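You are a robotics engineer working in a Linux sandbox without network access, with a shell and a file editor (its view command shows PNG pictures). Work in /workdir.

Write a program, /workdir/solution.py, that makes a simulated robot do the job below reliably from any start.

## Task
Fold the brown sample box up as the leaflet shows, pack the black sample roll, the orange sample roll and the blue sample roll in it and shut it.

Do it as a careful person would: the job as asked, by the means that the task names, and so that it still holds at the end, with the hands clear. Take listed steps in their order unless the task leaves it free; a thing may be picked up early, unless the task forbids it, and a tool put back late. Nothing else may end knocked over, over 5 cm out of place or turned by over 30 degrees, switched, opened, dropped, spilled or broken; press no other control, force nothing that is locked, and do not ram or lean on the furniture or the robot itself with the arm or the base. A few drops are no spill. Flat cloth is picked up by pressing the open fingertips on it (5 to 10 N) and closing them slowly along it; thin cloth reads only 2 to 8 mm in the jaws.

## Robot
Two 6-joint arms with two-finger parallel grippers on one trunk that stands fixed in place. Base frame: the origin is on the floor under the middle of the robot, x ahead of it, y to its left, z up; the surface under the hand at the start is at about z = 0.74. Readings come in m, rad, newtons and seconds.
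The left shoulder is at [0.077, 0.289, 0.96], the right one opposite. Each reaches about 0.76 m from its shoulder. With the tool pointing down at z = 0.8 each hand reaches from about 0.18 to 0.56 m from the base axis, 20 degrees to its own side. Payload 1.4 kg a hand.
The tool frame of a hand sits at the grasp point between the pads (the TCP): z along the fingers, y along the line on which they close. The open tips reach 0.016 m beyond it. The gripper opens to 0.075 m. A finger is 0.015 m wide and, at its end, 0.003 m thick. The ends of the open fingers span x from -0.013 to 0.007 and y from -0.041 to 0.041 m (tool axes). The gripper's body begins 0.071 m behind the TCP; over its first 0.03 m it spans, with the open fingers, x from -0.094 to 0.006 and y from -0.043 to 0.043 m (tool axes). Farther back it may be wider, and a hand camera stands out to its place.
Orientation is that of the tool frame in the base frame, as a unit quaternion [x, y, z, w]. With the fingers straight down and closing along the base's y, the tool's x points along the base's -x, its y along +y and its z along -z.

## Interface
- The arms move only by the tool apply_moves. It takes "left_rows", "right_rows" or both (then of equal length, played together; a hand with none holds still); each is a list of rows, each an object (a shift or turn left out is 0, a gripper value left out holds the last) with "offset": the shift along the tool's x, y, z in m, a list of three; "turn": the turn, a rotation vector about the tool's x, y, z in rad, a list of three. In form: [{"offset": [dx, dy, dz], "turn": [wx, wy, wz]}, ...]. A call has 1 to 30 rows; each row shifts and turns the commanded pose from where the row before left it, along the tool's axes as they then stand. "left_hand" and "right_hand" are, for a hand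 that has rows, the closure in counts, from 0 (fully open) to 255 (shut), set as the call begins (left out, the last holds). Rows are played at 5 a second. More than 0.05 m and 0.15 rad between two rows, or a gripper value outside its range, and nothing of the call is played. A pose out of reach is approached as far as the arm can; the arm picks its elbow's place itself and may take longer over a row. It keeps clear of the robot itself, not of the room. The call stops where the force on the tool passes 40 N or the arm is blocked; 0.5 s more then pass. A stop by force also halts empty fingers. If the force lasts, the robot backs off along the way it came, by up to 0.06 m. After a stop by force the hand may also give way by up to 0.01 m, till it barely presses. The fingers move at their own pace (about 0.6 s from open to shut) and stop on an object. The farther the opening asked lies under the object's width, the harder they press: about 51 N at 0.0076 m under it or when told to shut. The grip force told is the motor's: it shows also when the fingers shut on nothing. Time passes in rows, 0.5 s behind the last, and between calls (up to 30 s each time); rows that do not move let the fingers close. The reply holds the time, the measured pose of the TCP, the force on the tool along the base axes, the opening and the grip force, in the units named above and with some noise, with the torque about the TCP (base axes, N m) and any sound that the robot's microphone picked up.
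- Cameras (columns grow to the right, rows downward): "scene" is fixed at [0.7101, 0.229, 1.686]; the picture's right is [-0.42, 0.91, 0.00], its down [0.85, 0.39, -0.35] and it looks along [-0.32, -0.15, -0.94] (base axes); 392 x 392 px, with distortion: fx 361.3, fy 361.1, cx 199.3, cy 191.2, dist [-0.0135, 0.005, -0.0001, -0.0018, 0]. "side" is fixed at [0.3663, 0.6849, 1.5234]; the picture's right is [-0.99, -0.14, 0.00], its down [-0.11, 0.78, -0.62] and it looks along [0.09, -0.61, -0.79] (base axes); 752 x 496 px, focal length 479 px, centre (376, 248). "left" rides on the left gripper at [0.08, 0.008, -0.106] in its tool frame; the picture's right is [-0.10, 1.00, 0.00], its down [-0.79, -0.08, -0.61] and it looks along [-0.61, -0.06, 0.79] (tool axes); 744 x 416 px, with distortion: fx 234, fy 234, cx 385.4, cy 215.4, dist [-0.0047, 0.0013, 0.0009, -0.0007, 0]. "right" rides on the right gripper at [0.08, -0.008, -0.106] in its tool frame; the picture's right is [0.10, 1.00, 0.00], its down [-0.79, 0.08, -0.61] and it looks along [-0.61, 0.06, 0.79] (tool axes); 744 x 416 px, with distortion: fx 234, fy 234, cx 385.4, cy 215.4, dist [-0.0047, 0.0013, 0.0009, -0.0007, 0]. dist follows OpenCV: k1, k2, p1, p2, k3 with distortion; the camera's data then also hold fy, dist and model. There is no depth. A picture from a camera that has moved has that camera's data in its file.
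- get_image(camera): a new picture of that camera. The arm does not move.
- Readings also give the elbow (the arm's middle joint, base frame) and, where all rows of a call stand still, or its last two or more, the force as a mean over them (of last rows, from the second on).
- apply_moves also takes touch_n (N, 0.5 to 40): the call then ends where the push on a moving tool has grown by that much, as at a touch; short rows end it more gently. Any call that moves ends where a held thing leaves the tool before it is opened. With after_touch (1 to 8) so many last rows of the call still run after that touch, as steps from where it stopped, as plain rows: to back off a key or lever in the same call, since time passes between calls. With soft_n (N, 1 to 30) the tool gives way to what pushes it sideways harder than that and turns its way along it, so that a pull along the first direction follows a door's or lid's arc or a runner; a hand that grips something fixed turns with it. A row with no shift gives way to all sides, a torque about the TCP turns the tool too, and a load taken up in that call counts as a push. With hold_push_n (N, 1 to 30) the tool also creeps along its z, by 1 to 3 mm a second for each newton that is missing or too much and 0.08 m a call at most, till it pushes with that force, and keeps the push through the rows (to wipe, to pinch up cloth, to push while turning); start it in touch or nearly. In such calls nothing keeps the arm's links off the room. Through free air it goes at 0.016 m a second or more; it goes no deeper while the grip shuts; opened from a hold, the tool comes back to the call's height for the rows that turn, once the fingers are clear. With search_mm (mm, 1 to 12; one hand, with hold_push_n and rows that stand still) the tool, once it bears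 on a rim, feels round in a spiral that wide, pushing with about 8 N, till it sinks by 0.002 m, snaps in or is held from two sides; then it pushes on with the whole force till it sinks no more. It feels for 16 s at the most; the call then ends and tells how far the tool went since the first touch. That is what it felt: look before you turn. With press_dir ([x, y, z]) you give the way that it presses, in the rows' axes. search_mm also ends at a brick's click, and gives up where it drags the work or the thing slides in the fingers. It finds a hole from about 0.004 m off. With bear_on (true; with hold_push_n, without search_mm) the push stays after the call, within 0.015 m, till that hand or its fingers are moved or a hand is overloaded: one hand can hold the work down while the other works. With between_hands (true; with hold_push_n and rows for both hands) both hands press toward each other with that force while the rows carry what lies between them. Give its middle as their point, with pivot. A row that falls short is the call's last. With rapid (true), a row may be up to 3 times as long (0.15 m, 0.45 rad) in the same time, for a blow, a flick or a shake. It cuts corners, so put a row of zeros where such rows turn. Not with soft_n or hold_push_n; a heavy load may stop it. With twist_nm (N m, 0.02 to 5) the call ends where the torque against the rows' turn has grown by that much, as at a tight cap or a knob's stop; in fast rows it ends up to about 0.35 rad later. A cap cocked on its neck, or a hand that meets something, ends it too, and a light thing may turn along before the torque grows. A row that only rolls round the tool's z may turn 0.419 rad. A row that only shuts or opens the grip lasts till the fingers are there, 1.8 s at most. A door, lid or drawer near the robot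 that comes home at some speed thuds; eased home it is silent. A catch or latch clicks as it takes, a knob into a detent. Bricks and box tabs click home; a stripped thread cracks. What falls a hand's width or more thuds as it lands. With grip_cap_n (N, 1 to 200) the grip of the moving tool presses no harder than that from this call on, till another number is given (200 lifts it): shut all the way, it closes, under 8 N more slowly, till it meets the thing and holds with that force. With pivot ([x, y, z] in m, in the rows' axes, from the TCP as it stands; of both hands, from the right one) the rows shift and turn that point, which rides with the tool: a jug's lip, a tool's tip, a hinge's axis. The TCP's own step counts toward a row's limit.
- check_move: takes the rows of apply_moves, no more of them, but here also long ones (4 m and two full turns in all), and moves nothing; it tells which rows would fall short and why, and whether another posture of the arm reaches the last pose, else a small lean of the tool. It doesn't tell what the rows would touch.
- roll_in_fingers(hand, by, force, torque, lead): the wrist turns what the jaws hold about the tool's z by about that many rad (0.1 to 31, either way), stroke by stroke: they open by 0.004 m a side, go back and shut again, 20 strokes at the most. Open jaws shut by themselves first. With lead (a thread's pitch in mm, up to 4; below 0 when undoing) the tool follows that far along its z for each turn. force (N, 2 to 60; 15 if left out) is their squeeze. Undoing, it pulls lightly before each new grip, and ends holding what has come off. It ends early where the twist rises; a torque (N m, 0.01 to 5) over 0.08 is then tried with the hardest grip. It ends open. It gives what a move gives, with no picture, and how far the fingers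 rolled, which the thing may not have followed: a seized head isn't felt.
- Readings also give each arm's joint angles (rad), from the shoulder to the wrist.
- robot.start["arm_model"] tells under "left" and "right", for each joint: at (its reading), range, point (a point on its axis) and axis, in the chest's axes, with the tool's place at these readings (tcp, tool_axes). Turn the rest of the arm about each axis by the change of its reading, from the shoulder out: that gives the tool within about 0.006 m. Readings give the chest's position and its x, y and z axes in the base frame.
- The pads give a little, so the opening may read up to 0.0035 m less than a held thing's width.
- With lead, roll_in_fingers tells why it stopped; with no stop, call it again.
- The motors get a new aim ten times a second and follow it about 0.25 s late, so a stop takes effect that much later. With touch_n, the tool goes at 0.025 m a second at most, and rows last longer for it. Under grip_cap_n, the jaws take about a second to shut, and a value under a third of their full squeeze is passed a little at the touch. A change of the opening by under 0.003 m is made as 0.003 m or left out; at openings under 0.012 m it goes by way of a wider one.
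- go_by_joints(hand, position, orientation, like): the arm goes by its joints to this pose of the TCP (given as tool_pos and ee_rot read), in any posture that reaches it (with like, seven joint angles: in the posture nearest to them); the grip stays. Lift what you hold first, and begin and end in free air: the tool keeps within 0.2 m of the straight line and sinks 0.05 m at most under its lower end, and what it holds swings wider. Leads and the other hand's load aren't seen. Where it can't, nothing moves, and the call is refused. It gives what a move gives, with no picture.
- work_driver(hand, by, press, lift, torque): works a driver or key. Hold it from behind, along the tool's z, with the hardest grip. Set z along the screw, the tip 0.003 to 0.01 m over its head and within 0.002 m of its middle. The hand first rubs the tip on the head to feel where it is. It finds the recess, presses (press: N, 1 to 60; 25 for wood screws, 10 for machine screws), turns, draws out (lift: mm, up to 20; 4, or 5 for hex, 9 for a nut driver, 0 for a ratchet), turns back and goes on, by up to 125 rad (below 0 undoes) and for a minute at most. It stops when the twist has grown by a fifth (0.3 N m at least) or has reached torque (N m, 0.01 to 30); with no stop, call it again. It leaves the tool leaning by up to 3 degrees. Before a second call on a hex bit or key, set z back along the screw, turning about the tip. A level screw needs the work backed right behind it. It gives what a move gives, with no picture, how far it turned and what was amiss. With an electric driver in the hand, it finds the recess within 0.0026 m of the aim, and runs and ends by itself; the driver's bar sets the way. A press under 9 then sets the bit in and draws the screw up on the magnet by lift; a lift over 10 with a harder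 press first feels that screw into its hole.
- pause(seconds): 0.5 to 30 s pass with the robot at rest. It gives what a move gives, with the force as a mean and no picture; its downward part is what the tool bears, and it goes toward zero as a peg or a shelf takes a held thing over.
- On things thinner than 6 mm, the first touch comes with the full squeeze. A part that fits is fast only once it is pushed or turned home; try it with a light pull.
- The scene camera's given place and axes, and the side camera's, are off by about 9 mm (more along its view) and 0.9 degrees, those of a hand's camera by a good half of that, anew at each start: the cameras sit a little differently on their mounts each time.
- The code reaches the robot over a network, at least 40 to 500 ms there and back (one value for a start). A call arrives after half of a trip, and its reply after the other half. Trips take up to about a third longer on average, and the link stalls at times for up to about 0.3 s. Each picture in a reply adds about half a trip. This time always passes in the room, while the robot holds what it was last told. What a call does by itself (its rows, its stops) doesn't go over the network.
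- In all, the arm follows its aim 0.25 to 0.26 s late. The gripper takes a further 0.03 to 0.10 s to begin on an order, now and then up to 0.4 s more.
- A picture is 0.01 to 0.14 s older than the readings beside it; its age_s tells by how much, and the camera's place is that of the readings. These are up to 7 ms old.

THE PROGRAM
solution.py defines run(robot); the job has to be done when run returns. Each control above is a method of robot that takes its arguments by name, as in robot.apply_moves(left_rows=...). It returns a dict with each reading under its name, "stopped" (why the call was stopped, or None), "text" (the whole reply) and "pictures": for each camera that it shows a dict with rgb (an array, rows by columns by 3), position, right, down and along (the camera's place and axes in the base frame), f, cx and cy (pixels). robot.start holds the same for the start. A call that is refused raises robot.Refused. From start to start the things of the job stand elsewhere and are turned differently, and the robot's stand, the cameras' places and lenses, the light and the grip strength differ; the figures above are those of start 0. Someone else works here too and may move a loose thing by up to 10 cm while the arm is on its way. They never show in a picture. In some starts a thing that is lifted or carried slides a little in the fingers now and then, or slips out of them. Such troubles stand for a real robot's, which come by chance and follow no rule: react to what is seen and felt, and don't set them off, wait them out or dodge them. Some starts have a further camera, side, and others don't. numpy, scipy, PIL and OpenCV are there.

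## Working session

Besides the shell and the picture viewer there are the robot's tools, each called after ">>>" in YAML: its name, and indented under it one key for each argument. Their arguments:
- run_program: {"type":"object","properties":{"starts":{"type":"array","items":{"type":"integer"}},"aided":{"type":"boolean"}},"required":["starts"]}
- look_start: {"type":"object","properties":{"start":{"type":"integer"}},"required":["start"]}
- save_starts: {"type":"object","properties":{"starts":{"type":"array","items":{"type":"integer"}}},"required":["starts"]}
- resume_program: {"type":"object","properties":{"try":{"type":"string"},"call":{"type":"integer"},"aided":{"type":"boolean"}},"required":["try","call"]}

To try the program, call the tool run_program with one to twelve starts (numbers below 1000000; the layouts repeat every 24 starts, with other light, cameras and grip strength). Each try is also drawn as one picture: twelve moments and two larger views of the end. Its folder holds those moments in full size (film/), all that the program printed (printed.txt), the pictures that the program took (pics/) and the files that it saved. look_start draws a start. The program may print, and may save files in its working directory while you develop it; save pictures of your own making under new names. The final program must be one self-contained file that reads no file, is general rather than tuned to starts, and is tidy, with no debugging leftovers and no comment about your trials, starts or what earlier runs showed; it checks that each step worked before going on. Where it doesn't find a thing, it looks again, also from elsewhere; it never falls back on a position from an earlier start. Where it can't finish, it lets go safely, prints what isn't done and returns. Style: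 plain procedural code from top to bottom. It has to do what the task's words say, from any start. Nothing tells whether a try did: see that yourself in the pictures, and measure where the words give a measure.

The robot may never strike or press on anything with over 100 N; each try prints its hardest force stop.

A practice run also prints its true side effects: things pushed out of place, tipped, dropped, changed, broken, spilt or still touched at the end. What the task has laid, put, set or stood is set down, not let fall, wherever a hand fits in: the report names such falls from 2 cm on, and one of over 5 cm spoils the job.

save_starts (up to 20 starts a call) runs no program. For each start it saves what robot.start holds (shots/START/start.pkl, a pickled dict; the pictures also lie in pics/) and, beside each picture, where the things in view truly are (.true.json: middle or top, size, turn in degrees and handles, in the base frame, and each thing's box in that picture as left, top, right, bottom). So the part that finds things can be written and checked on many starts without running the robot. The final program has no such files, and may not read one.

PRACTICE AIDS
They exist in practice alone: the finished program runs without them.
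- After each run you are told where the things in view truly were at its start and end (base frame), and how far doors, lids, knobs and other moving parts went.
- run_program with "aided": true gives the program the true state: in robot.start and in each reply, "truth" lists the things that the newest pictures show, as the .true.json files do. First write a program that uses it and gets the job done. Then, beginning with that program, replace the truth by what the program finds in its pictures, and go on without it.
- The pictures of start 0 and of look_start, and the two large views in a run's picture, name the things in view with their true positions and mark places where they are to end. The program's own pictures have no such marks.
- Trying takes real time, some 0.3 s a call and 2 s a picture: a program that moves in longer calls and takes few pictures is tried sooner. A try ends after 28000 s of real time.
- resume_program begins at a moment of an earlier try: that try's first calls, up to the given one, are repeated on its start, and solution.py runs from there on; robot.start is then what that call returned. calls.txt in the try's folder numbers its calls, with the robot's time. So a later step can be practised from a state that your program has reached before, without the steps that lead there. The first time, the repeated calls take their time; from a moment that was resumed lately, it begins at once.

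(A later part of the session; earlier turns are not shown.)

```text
truly, at the start (base frame, m): brown sample box middle [0.402, 0.117, 0.741], turned -34.0 degrees; black sample roll middle [0.567, -0.005, 0.752], turned -24.0 degrees; brown sample box inside top [0.403, 0.118, 0.743], turned -34.0 degrees; orange sample roll middle [0.475, -0.162, 0.752], turned -168.0 degrees; blue sample roll middle [0.615, -0.125, 0.752], turned -147.0 degrees; brown sample box left side middle [0.318, 0.173, 0.741], turned to 0.0 degrees (shut 90.0, open 0.0); brown sample box left front ear middle [0.259, 0.085, 0.741], turned to 0.0 degrees (shut 90.0, open 0.0); brown sample box inner wall middle [0.318, -0.008, 0.741], turned to 0.0 degrees (shut 90.0, open 0.0); brown sample box wall top middle [0.33, 0.011, 0.741], turned to 0.0 degrees (shut 90.0, open 0.0); brown sample box front wall middle [0.343, 0.029, 0.741], turned to -0.0 degrees (shut 90.0, open 0.0); brown sample box right front ear middle [0.425, -0.028, 0.741], turned to 0.0 degrees (shut 90.0, open 0.0); brown sample box left back ear middle [0.377, 0.26, 0.741], turned to 0.0 degrees (shut 90.0, open 0.0); brown sample box back wall middle [0.461, 0.205, 0.741], turned to -0.0 degrees (shut 90.0, open 0.0); brown sample box right side middle [0.485, 0.061, 0.741], turned to 0.0 degrees (shut 90.0, open 0.0); brown sample box right back ear middle [0.543, 0.148, 0.741], turned to 0.0 degrees (shut 90.0, open 0.0); brown sample box left lid wing middle [0.443, 0.341, 0.741], turned to 0.0 degrees (shut 90.0, open 0.0)
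truly, at the end (base frame, m): brown sample box middle [0.4, 0.09, 0.742], turned 6.0 degrees; black sample roll middle [0.536, -0.324, 0.752], turned -25.0 degrees; brown sample box inside top [0.4, 0.092, 0.743], turned 6.0 degrees; orange sample roll middle [0.451, -0.319, 0.752], turned -169.0 degrees; blue sample roll middle [0.324, -0.326, 0.752], turned -146.0 degrees; brown sample box left lid wing middle [0.289, 0.289, 0.742], turned to 1.1 degrees (shut 90.0, open 0.0); brown sample box lid flap middle [0.37, 0.391, 0.742], turned to 1.2 degrees (shut 90.0, open 0.0); brown sample box lid middle [0.38, 0.295, 0.741], turned to 0.2 degrees (shut 90.0, open 0.0); brown sample box left back ear middle [0.332, 0.167, 0.761], turned to 89.1 degrees (shut 90.0, open 0.0); brown sample box right lid wing middle [0.47, 0.307, 0.742], turned to 0.2 degrees (shut 90.0, open 0.0); brown sample box back wall middle [0.39, 0.195, 0.742], turned to -0.2 degrees (shut 90.0, open 0.0); brown sample box right back ear middle [0.451, 0.18, 0.76], turned to 87.5 degrees (shut 90.0, open 0.0); brown sample box left side middle [0.319, 0.082, 0.761], turned to 89.3 degrees (shut 90.0, open 0.0); brown sample box right side middle [0.481, 0.098, 0.761], turned to 90.8 degrees (shut 90.0, open 0.0); brown sample box left front ear middle [0.351, 0.001, 0.761], turned to 89.5 degrees (shut 90.0, open 0.0); brown sample box wall top middle [0.408, 0.007, 0.78], turned to 77.5 degrees (shut 90.0, open 0.0)
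truly, parts that move: brown sample box left side turns from 90 (shut) to 0 (open) degrees: 0 at the start, -0.1 to 144 on the way, 89.3 at the end; brown sample box left front ear turns from 90 (shut) to 0 (open) degrees: 0 at the start, -18 to 145.5 on the way, 89.5 at the end; brown sample box inner wall turns from 90 (shut) to 0 (open) degrees: 0 at the start, 0 to 108.8 on the way, 101.1 at the end; brown sample box wall top turns from 90 (shut) to 0 (open) degrees: 0 at the start, 0 to 98.5 on the way, 77.5 at the end; brown sample box front wall turns from 90 (shut) to 0 (open) degrees: -0 at the start, -0.4 to 91 on the way, 89.4 at the end; brown sample box right front ear turns from 90 (shut) to 0 (open) degrees: 0 at the start, -49.5 to 147.6 on the way, 89.5 at the end; brown sample box left back ear turns from 90 (shut) to 0 (open) degrees: 0 at the start, -18.4 to 151.1 on the way, 89.1 at the end; brown sample box back wall turns from 90 (shut) to 0 (open) degrees: -0 at the start, -3.3 to 13.7 on the way, -0.2 at the end
Trouble when trying to fold the side walls up: the box is not where it should be
Trouble when trying to fold the front ears in: the right hand did not get where it was sent
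Trouble when trying to fold the front ears in: the right hand did not get where it was sent
Trouble when trying to raise the back wall: the box is not where it should be
Trouble when trying to raise the back wall: the box is not where it should be
Trouble when trying to raise the back wall: the box is not where it should be
The job is not done: I could not raise the back wall, nor any step after that.
END step 9 t908 LS89 RS91/89 LFE90/91 RFE90?/91 LBE89 RBE88 FW89?/86 WT78 IW101? BW-0/4 LID0/-4

start 17: the program ran to its end; ended at 1367 s after 661 calls; force stops 0; side effects: none; picture: runs/070_start17/film.png
truly, at the start (base frame, m): brown sample box middle [0.454, 0.226, 0.741], turned -16.0 degrees; black sample roll middle [0.603, -0.225, 0.752], turned 126.0 degrees; brown sample box inside top [0.454, 0.228, 0.743], turned -16.0 degrees; orange sample roll middle [0.367, -0.092, 0.752], turned 34.0 degrees; blue sample roll middle [0.473, -0.043, 0.752], turned 19.0 degrees; brown sample box left side middle [0.357, 0.254, 0.741], turned to 0.0 degrees (shut 90.0, open 0.0); brown sample box left front ear middle [0.327, 0.152, 0.741], turned to 0.0 degrees (shut 90.0, open 0.0); brown sample box left back ear middle [0.387, 0.355, 0.741], turned to 0.0 degrees (shut 90.0, open 0.0); brown sample box front wall middle [0.424, 0.125, 0.741], turned to -0.0 degrees (shut 90.0, open 0.0); brown sample box wall top middle [0.418, 0.103, 0.741], turned to 0.0 degrees (shut 90.0, open 0.0); brown sample box inner wall middle [0.411, 0.082, 0.741], turned to 0.0 degrees (shut 90.0, open 0.0); brown sample box back wall middle [0.483, 0.328, 0.741], turned to -0.0 degrees (shut 90.0, open 0.0); brown sample box right side middle [0.55,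 0.198, 0.741], turned to 0.0 degrees (shut 90.0, open 0.0); brown sample box right front ear middle [0.52, 0.095, 0.741], turned to 0.0 degrees (shut 90.0, open 0.0); brown sample box left lid wing middle [0.425, 0.452, 0.741], turned to 0.0 degrees (shut 90.0, open 0.0); brown sample box right back ear middle [0.579, 0.299, 0.741], turned to 0.0 degrees (shut 90.0, open 0.0)
truly, at the end (base frame, m): brown sample box middle [0.415, -0.008, 0.741], turned 9.0 degrees; black sample roll middle [0.396, 0.023, 0.755], turned 135.0 degrees; brown sample box inside top [0.414, -0.007, 0.743], turned 9.0 degrees; orange sample roll middle [0.44, -0.039, 0.755], turned 41.0 degrees; brown sample box left front ear middle [0.37, -0.1, 0.76], turned to 89.5 degrees (shut 90.0, open 0.0); brown sample box wall top middle [0.428, -0.091, 0.78], turned to 80.1 degrees (shut 90.0, open 0.0); brown sample box front wall middle [0.428, -0.094, 0.761], turned to 89.3 degrees (shut 90.0, open 0.0); brown sample box left back ear middle [0.343, 0.065, 0.76], turned to 89.5 degrees (shut 90.0, open 0.0); brown sample box inner wall middle [0.427, -0.087, 0.762], turned to 98.7 degrees (shut 90.0, open 0.0); brown sample box back wall middle [0.401, 0.078, 0.761], turned to 89.2 degrees (shut 90.0, open 0.0); brown sample box lid flap middle [0.426, -0.083, 0.758], turned to 87.0 degrees (shut 90.0, open 0.0); brown sample box right back ear middle [0.461, 0.083, 0.761], turned to 91.2 degrees (shut 90.0, open 0.0); brown sample box right front ear middle [0.485, -0.082, 0.761], turned to 89.5 degrees (shut 90.0, open 0.0); brown sample box left side middle [0.334, -0.021, 0.761], turned to 89.9 degrees (shut 90.0, open 0.0); brown sample box left lid wing middle [0.337, -0.017, 0.762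], turned to 88.1 degrees (shut 90.0, open 0.0); brown sample box lid middle [0.414, -0.003, 0.776], turned to 93.1 degrees (shut 90.0, open 0.0)
truly, parts that move: brown sample box left side turns from 90 (shut) to 0 (open) degrees: 0 at the start, 0 to 150.3 on the way, 89.9 at the end; brown sample box left front ear turns from 90 (shut) to 0 (open) degrees: 0 at the start, -37.6 to 144.3 on the way, 89.5 at the end; brown sample box left back ear turns from 90 (shut) to 0 (open) degrees: 0 at the start, -38.2 to 150.4 on the way, 89.5 at the end; brown sample box front wall turns from 90 (shut) to 0 (open) degrees: -0 at the start, -1.4 to 90.8 on the way, 89.3 at the end; brown sample box wall top turns from 90 (shut) to 0 (open) degrees: 0 at the start, 0 to 98.3 on the way, 80.1 at the end; brown sample box inner wall turns from 90 (shut) to 0 (open) degrees: 0 at the start, 0 to 109.9 on the way, 98.7 at the end; brown sample box back wall turns from 90 (shut) to 0 (open) degrees: -0 at the start, -0.2 to 90.7 on the way, 89.2 at the end; brown sample box right side turns from 90 (shut) to 0 (open) degrees: 0 at the start, 0 to 146.3 on the way, 89.3 at the end
END step 16 t1367 LS90/92 RS89?/91 LFE90 RFE90 LBE90 RBE91 FW89 WT80/79 IW99/100 BW89 LID93?/89 FL87 LW88/92 RW87?
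```

```bash
cd /workdir; cp -r src /tmp/src70
for s in 1 15 19; do echo "=== $s"; awk '/== 8/{f=1} f' runs/070_start$s/out.txt | awk '/== 10/{exit} 1' | cut -c1-210; done
```

```text
=== 1
433 t849 == 8 roll the inner wall over a0 cpu40: LS90 RS88 LFE90 RFE90 LBE88 RBE90 FW89 WT80 IW99 BW-0/3 LID0/-3 box[411,120,8] e[-2,-14,2]
442 t864  take floor  box[410,123,9] e[3,-9,-1] tip[3,-81,18] w8.7 F[0,1,1]
447 t874   LOOK False q[0.2, 0.15, 0.2, 0.23, 0.24]  box[411,107,8] tilt23 e[3,-2,0] tip[-13,343,16] w40.0 F[-1,0,1]
Trouble when trying to raise the back wall: the box is not where it should be
451 t880  let_all_go BW-2/3 box[412,111,8] e[2,-6,0]
454 t888  survey  box[412,111,8] e[-6,0,1]
457 t894  overlook  box[412,111,8] e[3,-6,1] tip[-13,105,122] w75.0 F[-2,0,0]
467 t911  take floor  box[412,110,8] e[5,-7,0] tip[-29,-83,16] w8.5 F[-1,-1,0]
472 t920   LOOK False q[0.26, 0.14, 0.16, 0.22, 0.25]  box[412,95,7] tilt23 e[6,0,1] tip[-12,343,18] w40.0 F[1,1,1]
Trouble when trying to raise the back wall: the box is not where it should be
476 t927  let_all_go  box[412,97,7] e[6,-2,1]
479 t934  survey  box[412,97,7] e[-6,0,1]
482 t940  overlook  box[412,97,7] e[3,-7,1] tip[-12,105,122] w75.0 F[-1,1,0]
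493 t958  take floor  box[412,96,7] e[1,-5,0] tip[-32,-83,17] w8.5 F[-1,0,0]
498 t966   LOOK True q[0.53, 0.24, 0.03, 0.02, 0.24]  box[414,84,6] tilt23 e[0,-1,1] tip[-39,328,9] w40.0 F[0,2,0]
501 t969   LOOK True q[0.55]  box[414,84,6] tilt23 e[0,-1,1] tip[-14,327,-1] w40.0 F[0,0,0]
Trouble when trying to raise the back wall: the fingers shut on nothing
The job is not done: I could not raise the back wall, nor any step after that.
510 t984  let_all_go  box[415,86,6] e[-1,-3,1]
END step 9 t990 LS90 RS88 LFE90 RFE90? LBE88 RBE89 FW89? WT79 IW100?
=== 15
441 t790 == 8 roll the inner wall over a0 cpu51: LS89 RS91/89 LFE90 RFE90 LBE89 RBE88/89 FW89 WT80 IW98 BW-0/3 LID0/-3 box[403,107,7] e[5,-14,-5]
451 t805  take floor  box[403,108,7] e[-2,-5,3] tip[1,-83,18] w8.6 F[-2,-1,0]
456 t812   LOOK False q[0.07, 0.19, 0.16, 0.15, 0.21]  box[404,97,7] tilt23 e[-1,-2,3] tip[-11,344,21] w39.7 F[1,1,1]
Trouble when trying to raise the back wall: the box is not where it should be
460 t818  let_all_go  box[403,102,7] e[0,-7,3]
463 t825  survey BW0/6 box[403,102,7] e[-7,-11,0]
466 t830  overlook  box[403,102,7] e[-3,-8,-5] tip[-16,91,126] w74.8 F[-2,1,0]
477 t845  take floor  box[403,104,7] e[-2,-5,3] tip[-30,-83,18] w8.6 F[-2,-1,1]
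482 t852   LOOK False q[0.06, 0.16, 0.21, 0.07, 0.23] IW102/100 box[404,92,7] tilt23 e[-1,-1,3] tip[-12,343,19] w39.7 F[2,3,0]
Trouble when trying to raise the back wall: the box is not where it should be
486 t858  let_all_go  box[403,96,6] e[0,-5,4]
489 t865  survey  box[403,96,6] e[-9,-10,0]
492 t872  overlook  box[403,96,6] e[-7,-5,-5] tip[-11,89,129] w74.8 F[0,-1,1]
503 t888  take floor  box[403,97,6] e[-3,-2,3] tip[-30,-83,16] w8.4 F[-2,-1,0]
508 t896   LOOK False q[0.19, 0.19, 0.16, 0.11, 0.22]  box[402,85,6] tilt23 e[0,2,3] tip[-12,343,19] w39.7 F[1,1,1]
Trouble when trying to raise the back wall: the box is not where it should be
The job is not done: I could not raise the back wall, nor any step after that.
512 t901  let_all_go  box[400,90,6] e[2,-3,3]
END step 9 t908 LS89 RS91/89 LFE90/91 RFE90?/91 LBE89 RBE88 FW89?/86 WT78 IW101? BW-0/4 LID0/-4
=== 19
351 t628 == 8 roll the inner wall over a0 cpu32: LS90 RS89 LFE90 RFE90 LBE89 RBE88 FW89 WT80 IW99 BW-0/3 LID0/-3 box[392,23,12] e[1,8,6]
361 t644  take floor  box[392,24,12] e[-1,3,-1] tip[1,-83,17] w8.7 F[-2,-1,-1]
366 t651   LOOK False q[0.41, 0.2, 0.01, 0.04, 0.43]  box[395,14,11] tilt24 e[-3,5,0] tip[-12,345,21] w39.7 F[0,1,0]
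Trouble when trying to raise the back wall: the box is not where it should be
370 t657  let_all_go  box[394,16,10] e[-2,3,1]
373 t663  survey  box[394,16,10] e[12,-3,1]
376 t670  overlook  box[394,16,10] e[13,8,7] tip[7,82,125] w74.8 F[-2,1,-1]
386 t685  take floor  box[394,17,10] e[0,3,-1] tip[-29,-83,18] w8.7 F[-1,-1,-1]
396 t698  take FL FL13/1 box[396,7,10] tilt24 e[-1,5,-1] tip[0,299,-4] w2.0 F[0,0,0]
402 t736  overbend BW61/0 LID6/-3 FL-9/1 box[394,27,10] e[0,-7,-1] tip[-12,188,193] w2.0 F[0,1,2]
405 t738  let_go BW29 LID-0 FL0 box[394,26,10] e[25,0,7] tip[-1,198,226] w25.2 F[0,-1,-2]
408 t743  overlook  box[393,26,10] e[13,2,7] tip[12,83,144] w74.8 F[0,1,0]
To raise the back wall did not work at once.
411 t748  carry_for  box[412,44,6] e[3,11,-1] tip[-35,-89,21] w8.7 F[-3,-2,1]
422 t763  take FL FL16/2 box[417,40,5] tilt26 e[-1,7,0] tip[0,270,105] w2.0 F[-1,0,0]
430 t804  overbend BW65/30 LID4/-2 FL-6/2 box[416,61,6] tilt3 e[-1,-6,-1] tip[-2,188,199] w2.0 F[4,1,4]
433 t806  let_go BW43/39 LID0/2 FL-0/2 box[416,60,6] tilt3 e[26,-6,6] tip[-37,203,222] w24.9 F[0,-1,-1]
436 t811  overlook  box[415,59,6] tilt3 e[17,11,7] tip[-86,66,184] w74.8 F[0,2,0]
436 t811 == 9 raise the back wall a2 cpu44: LS90 RS89 LFE90 RFE90 LBE89 RBE88? FW90 WT81/79 IW99 BW41 box[415,59,6] tilt3 e[17,11,7]
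439 t818  carry_for  box[411,47,31] e[4,8,-1] tip[-35,-86,20] w8.7 F[-2,0,0]
450 t833  take RW RW10/-1 box[411,47,31] e[14,-11,4] tip[93,210,117] w2.0 F[0,-1,0]
455 t873  overbend BW54/43 RW88/-1 box[413,47,28] tilt4 e[12,-11,7] tip[86,189,144] w2.0 F[-4,3,-1]
458 t875  let_go BW47/44 RW84/87 box[413,47,28] tilt4 e[20,-1,7] tip[70,200,170] w25.2 F[4,-2,0]
461 t882  overlook  box[412,46,28] tilt4 e[20,3,7] tip[-7,88,180] w74.5 F[0,1,0]
464 t890  carry_for BW42 box[443,52,-14] tilt4 e[-3,3,-1] tip[-28,-83,24] w8.7 F[0,0,2]
474 t903  take LW LW10/-0 box[441,50,-13] e[13,-6,4] tip[-95,211,115] w2.0 F[-1,0,0]
477 t909  overbend BW53/45 LID-4 LW61/-0 box[447,49,-16] tilt3 e[7,-5,7] tip[-74,195,141] w2.0 F[3,1,0]
480 t912  let_go BW45/43 LW54/55 box[447,49,-16] tilt3 e[28,3,7] tip[-111,186,176] w25.2 F[-5,-2,-2]
483 t918  overlook  box[446,49,-16] tilt3 e[14,-2,8] tip[-29,95,189] w74.8 F[-2,1,0]
486 t924  carry_for BW41 box[437,22,10] e[3,8,0] tip[-35,-87,20] w8.7 F[-1,0,0]
496 t937  take LW BW44/42 FL-2/4 LW66/57 box[436,21,10] e[19,20,7] tip[-85,206,124] w2.3 F[0,0,0]
501 t976  overbend BW50/42 LID1/-2 FL-1/4 LW92/57 box[438,20,10] e[17,21,7] tip[-76,184,144] w2.0 F[3,0,1]
504 t978  let_go BW46/42 box[438,20,10] e[19,22,7] tip[-82,198,179] w25.2 F[-2,0,-2]
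507 t985  overlook  box[438,20,10] e[20,9,7] tip[-36,102,192] w75.1 F[-1,1,0]
509 t987  overlook  box[438,20,10] e[19,10,7] tip[-40,89,187] w75.1 F[5,-5,2]
```

```bash
cd /workdir; for d in runs/070_start*; do echo ${d#*start} $(grep -h "== [3-7] " $d/out.txt | sed 's/.* \(a[0-9]\) cpu[0-9]*: /\1 /' | awk '{print $1,$2,$3,"|"}'); done; for s in 9 0; do echo "=== $s"; awk '/== 5/{f=1} f' runs/070_start$s/out.txt | awk '/== 7/{print;exit} 1' | cut -c1-190; done
```

```text
0 a0 LS89 RS86 | a0 LS89 RS86 | a0 LS88 RS86 | a0 LS86 RS86/84 | a2 LS89 RS86 |
1 a0 LS89 RS82 | a0 LS88 RS81 | a0 LS85 RS80 | a0 LS85 RS79 | a2 LS89 RS82 |
12 a0 LS89/91 RS87 | a0 LS89 RS87 | a0 LS87 RS88 | a0 LS87 RS87 | a0 LS87 RS87 |
13 a0 LS87 RS87 | a0 LS87 RS87 | a0 LS86 RS87 | a0 LS86 RS87 | a0 LS86 RS87 |
15 a1 LS86 RS92 | a0 LS86 RS92 | a2 LS86 RS89 | a0 LS86 RS89 | a0 LS86 RS89 |
17 a0 LS88 RS87 | a0 LS87 RS88 | a0 LS85 RS88 | a0 LS85 RS86 | a0 LS90 RS86 |
18 a0 LS88 RS87 | a0 LS88 RS89 | a0 LS86 RS90 | a0 LS83 RS89 | a0 LS88 RS89 |
19 a0 LS87 RS88 | a0 LS89 RS88 | a0 LS88 RS88 | a0 LS88 RS86 | a0 LS88 RS86 |
22 a0 LS87 RS86 | a0 LS87 RS87 | a0 LS88 RS88 | a0 LS88 RS87 | a0 LS88 RS87 |
4 a0 LS88/90 RS87 | a0 LS88 RS88 | a0 LS88 RS88 | a0 LS88 RS86 | a0 LS88 RS86 |
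6 a0 LS88/89 RS86 | a0 LS88 RS85 | a0 LS86 RS86 | a0 LS87 RS86 | a1 LS87 RS86 |
9 a0 LS87 RS83/84 | a0 LS87 RS81 | a0 LS87 RS81 | a0 LS87 RS81 |
=== 9
281 t532 == 5 fold the front ears in a0 cpu28: LS87 RS81 LFE86 RFE86 LBE90 RBE89 box[351,-29,19] e[-2,15,-5]
291 t550  take RS  box[353,-28,19] e[0,3,0] tip[83,-45,19] w2.1 F[1,0,0]
295 t568  carry_for FW29 box[376,2,6] e[2,3,-1] tip[83,-44,20] w2.1 F[-4,-2,0]
298 t570  let_go  box[376,2,6] e[3,2,-1] tip[86,-44,57] w30.1 F[-3,-1,0]
301 t575  overlook  box[376,2,6] e[0,4,0] tip[1,-63,122] w74.8 F[2,0,0]
301 t575 == 6 raise the front wall a0 cpu30: LS87 RS81 LFE85 RFE85 LBE90 RBE89 FW29/33 box[376,2,6] e[0,4,0]
310 t592  take RS RS92/81 box[374,2,6] e[2,14,-5] tip[79,30,18] w2.1 F[-1,1,0]
315 t605  let_go RS83 box[374,2,6] e[0,15,-5] tip[80,30,60] w30.1 F[-1,0,-1]
318 t615  overlook  box[374,2,6] e[0,3,0] tip[2,13,125] w74.8 F[-1,-1,0]
320 t618  overlook  box[374,2,6] e[0,3,0] tip[-2,1,121] w74.8 F[2,1,0]
To set the side walls upright did not work at once.
330 t632  take RS RS92/83 box[372,1,6] e[1,5,0] tip[80,-30,18] w2.2 F[0,0,1]
335 t646  let_go RS83 box[371,1,6] e[-2,4,1] tip[77,-31,60] w30.1 F[-2,-2,-2]
338 t652  overlook  box[371,1,6] e[0,2,0] tip[-1,3,122] w75.0 F[6,4,0]
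340 t655  overlook  box[371,1,6] e[-1,3,0] tip[-1,-1,121] w75.0 F[1,0,0]
To set the side walls upright did not work at once.
350 t669  take RS RS92/82 RFE89/85 box[370,-1,8] e[-2,8,-1] tip[81,30,20] w2.4 F[2,-1,3]
355 t683  let_go RS83/85 box[365,-2,7] e[1,4,-1] tip[76,22,56] w30.3 F[0,0,-2]
358 t688  overlook  box[365,-2,7] e[-2,5,0] tip[3,0,127] w75.0 F[-1,-2,0]
360 t691  overlook  box[365,-2,7] e[-2,7,-1] tip[-21,-23,123] w75.0 F[2,1,0]
To set the side walls upright did not work at once.
The job is not done: I could not set the side walls upright, nor any step after that.
END step 7 t696 LS86? RS83?/81 LFE85 RFE86? LBE90 RBE89 FW27/30 BW-0/3 LID0/-3
=== 0
286 t536 == 5 fold the front ears in a0 cpu28: LS88 RS86 LFE86 RFE86/84 LBE89 RBE89 box[367,-24,13] e[0,3,1]
297 t556  take LS  box[364,-25,13] e[-5,13,0] tip[-82,-46,17] w2.2 F[0,-1,0]
301 t574  carry_for FW30/28 box[411,90,10] e[-8,15,0] tip[-80,-47,21] w2.2 F[1,-1,0]
304 t577  let_go  box[411,90,10] e[-9,12,0] tip[-81,-36,57] w30.2 F[-1,-1,0]
307 t584  overlook  box[411,90,10] e[1,10,0] tip[-41,-59,115] w74.8 F[1,1,0]
307 t584 == 6 raise the front wall a0 cpu30: LS86 RS86/84 LFE86 RFE85 LBE89 RBE89 FW30/33 LID0?/-3 box[411,90,10] e[1,10,0]
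317 t601  take RS RS93/86 box[408,90,10] e[3,-1,1] tip[78,30,19] w2.5 F[1,0,3]
322 t615  let_go RS86 box[406,90,10] e[1,0,1] tip[83,29,57] w30.2 F[-2,1,-2]
325 t624  overlook  box[406,90,10] e[-2,11,0] tip[-31,-13,118] w74.8 F[-2,-1,0]
327 t629  overlook  box[406,90,10] e[-1,11,-1] tip[-19,-25,116] w74.8 F[6,4,0]
To set the side walls upright did not work at once.
336 t645  take RS RS93/87 RFE89/85 box[406,91,9] e[0,-4,1] tip[82,29,19] w2.8 F[2,0,3]
341 t659  let_go RS86 box[400,90,10] e[2,-1,0] tip[80,41,57] w30.2 F[0,0,-2]
349 t668  take LS LS92/86 box[402,91,10] e[-4,0,0] tip[-79,-30,18] w2.5 F[-1,0,3]
354 t682  let_go LS89 box[404,91,10] e[-2,2,1] tip[-81,-30,60] w30.2 F[1,0,-1]
357 t690  overlook  box[404,91,10] e[-3,12,0] tip[-27,-26,121] w74.8 F[-2,-2,0]
359 t693  overlook  box[404,91,10] e[-3,12,0] tip[-21,-22,120] w74.8 F[-7,-4,-1]
To set the side walls upright did not work at once.
368 t709  take RS RS93/86 box[404,92,9] e[0,-4,2] tip[80,-32,20] w2.8 F[0,1,4]
373 t722  let_go RS86/90 box[398,91,10] e[3,2,0] tip[77,-20,56] w30.2 F[0,-1,-1]
376 t731  overlook  box[398,91,10] e[-2,13,0] tip[-53,-47,117] w74.8 F[0,-1,1]
376 t731 == 7 set the side walls upright a2 cpu38: LS89 RS86 LFE86 RFE86 LBE89 RBE89 FW27/31 BW-0/3 LID0?/-3 box[398,91,10] e[-2,13,0]
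```

```bash
cd /workdir; ls; wc -l src/*.py; cat mk
```

```text
__pycache__
exp
log.pkl
mk
pics
runs
shots
solution.py
src
start0
tools
v
   316 src/a_arm.py
   124 src/b_box.py
   297 src/c_see.py
   287 src/d_look.py
   444 src/e_fold.py
   127 src/f_front.py
   247 src/g_lid.py
   151 src/h_rolls.py
    92 src/i_run.py
    89 src/z_dev.py
  2174 total
#!/usr/bin/env python3
# ./mk EXP [RUN[:START] STEP]   (EXP: - = overlay only, final = no overlay)
import sys,glob,base64,pickle
src=''.join(open(f).read() for f in sorted(glob.glob('/workdir/src/[a-y]_*.py')))
st=''
if len(sys.argv)>2:
    a=sys.argv[2].split(':'); d=glob.glob(f'/workdir/runs/{int(a[0]):03d}_'+('start'+a[1] if a[1:] else '*'))[0]; S=pickle.load(open(f'{d}/state_{sys.argv[3]}.pkl','rb'))
    st=base64.b64encode(pickle.dumps(S)).decode(); print('resume',d.split('/')[-1],S[0])
if sys.argv[1]!='final':
    src+='\nSTATE=%r\n'%st+open('/workdir/src/z_dev.py').read()
    if sys.argv[1]!='-': src+=open(f'/workdir/exp/{sys.argv[1]}.py').read()
compile(src,'s','exec'); open('/workdir/solution.py','w').write(src)
```

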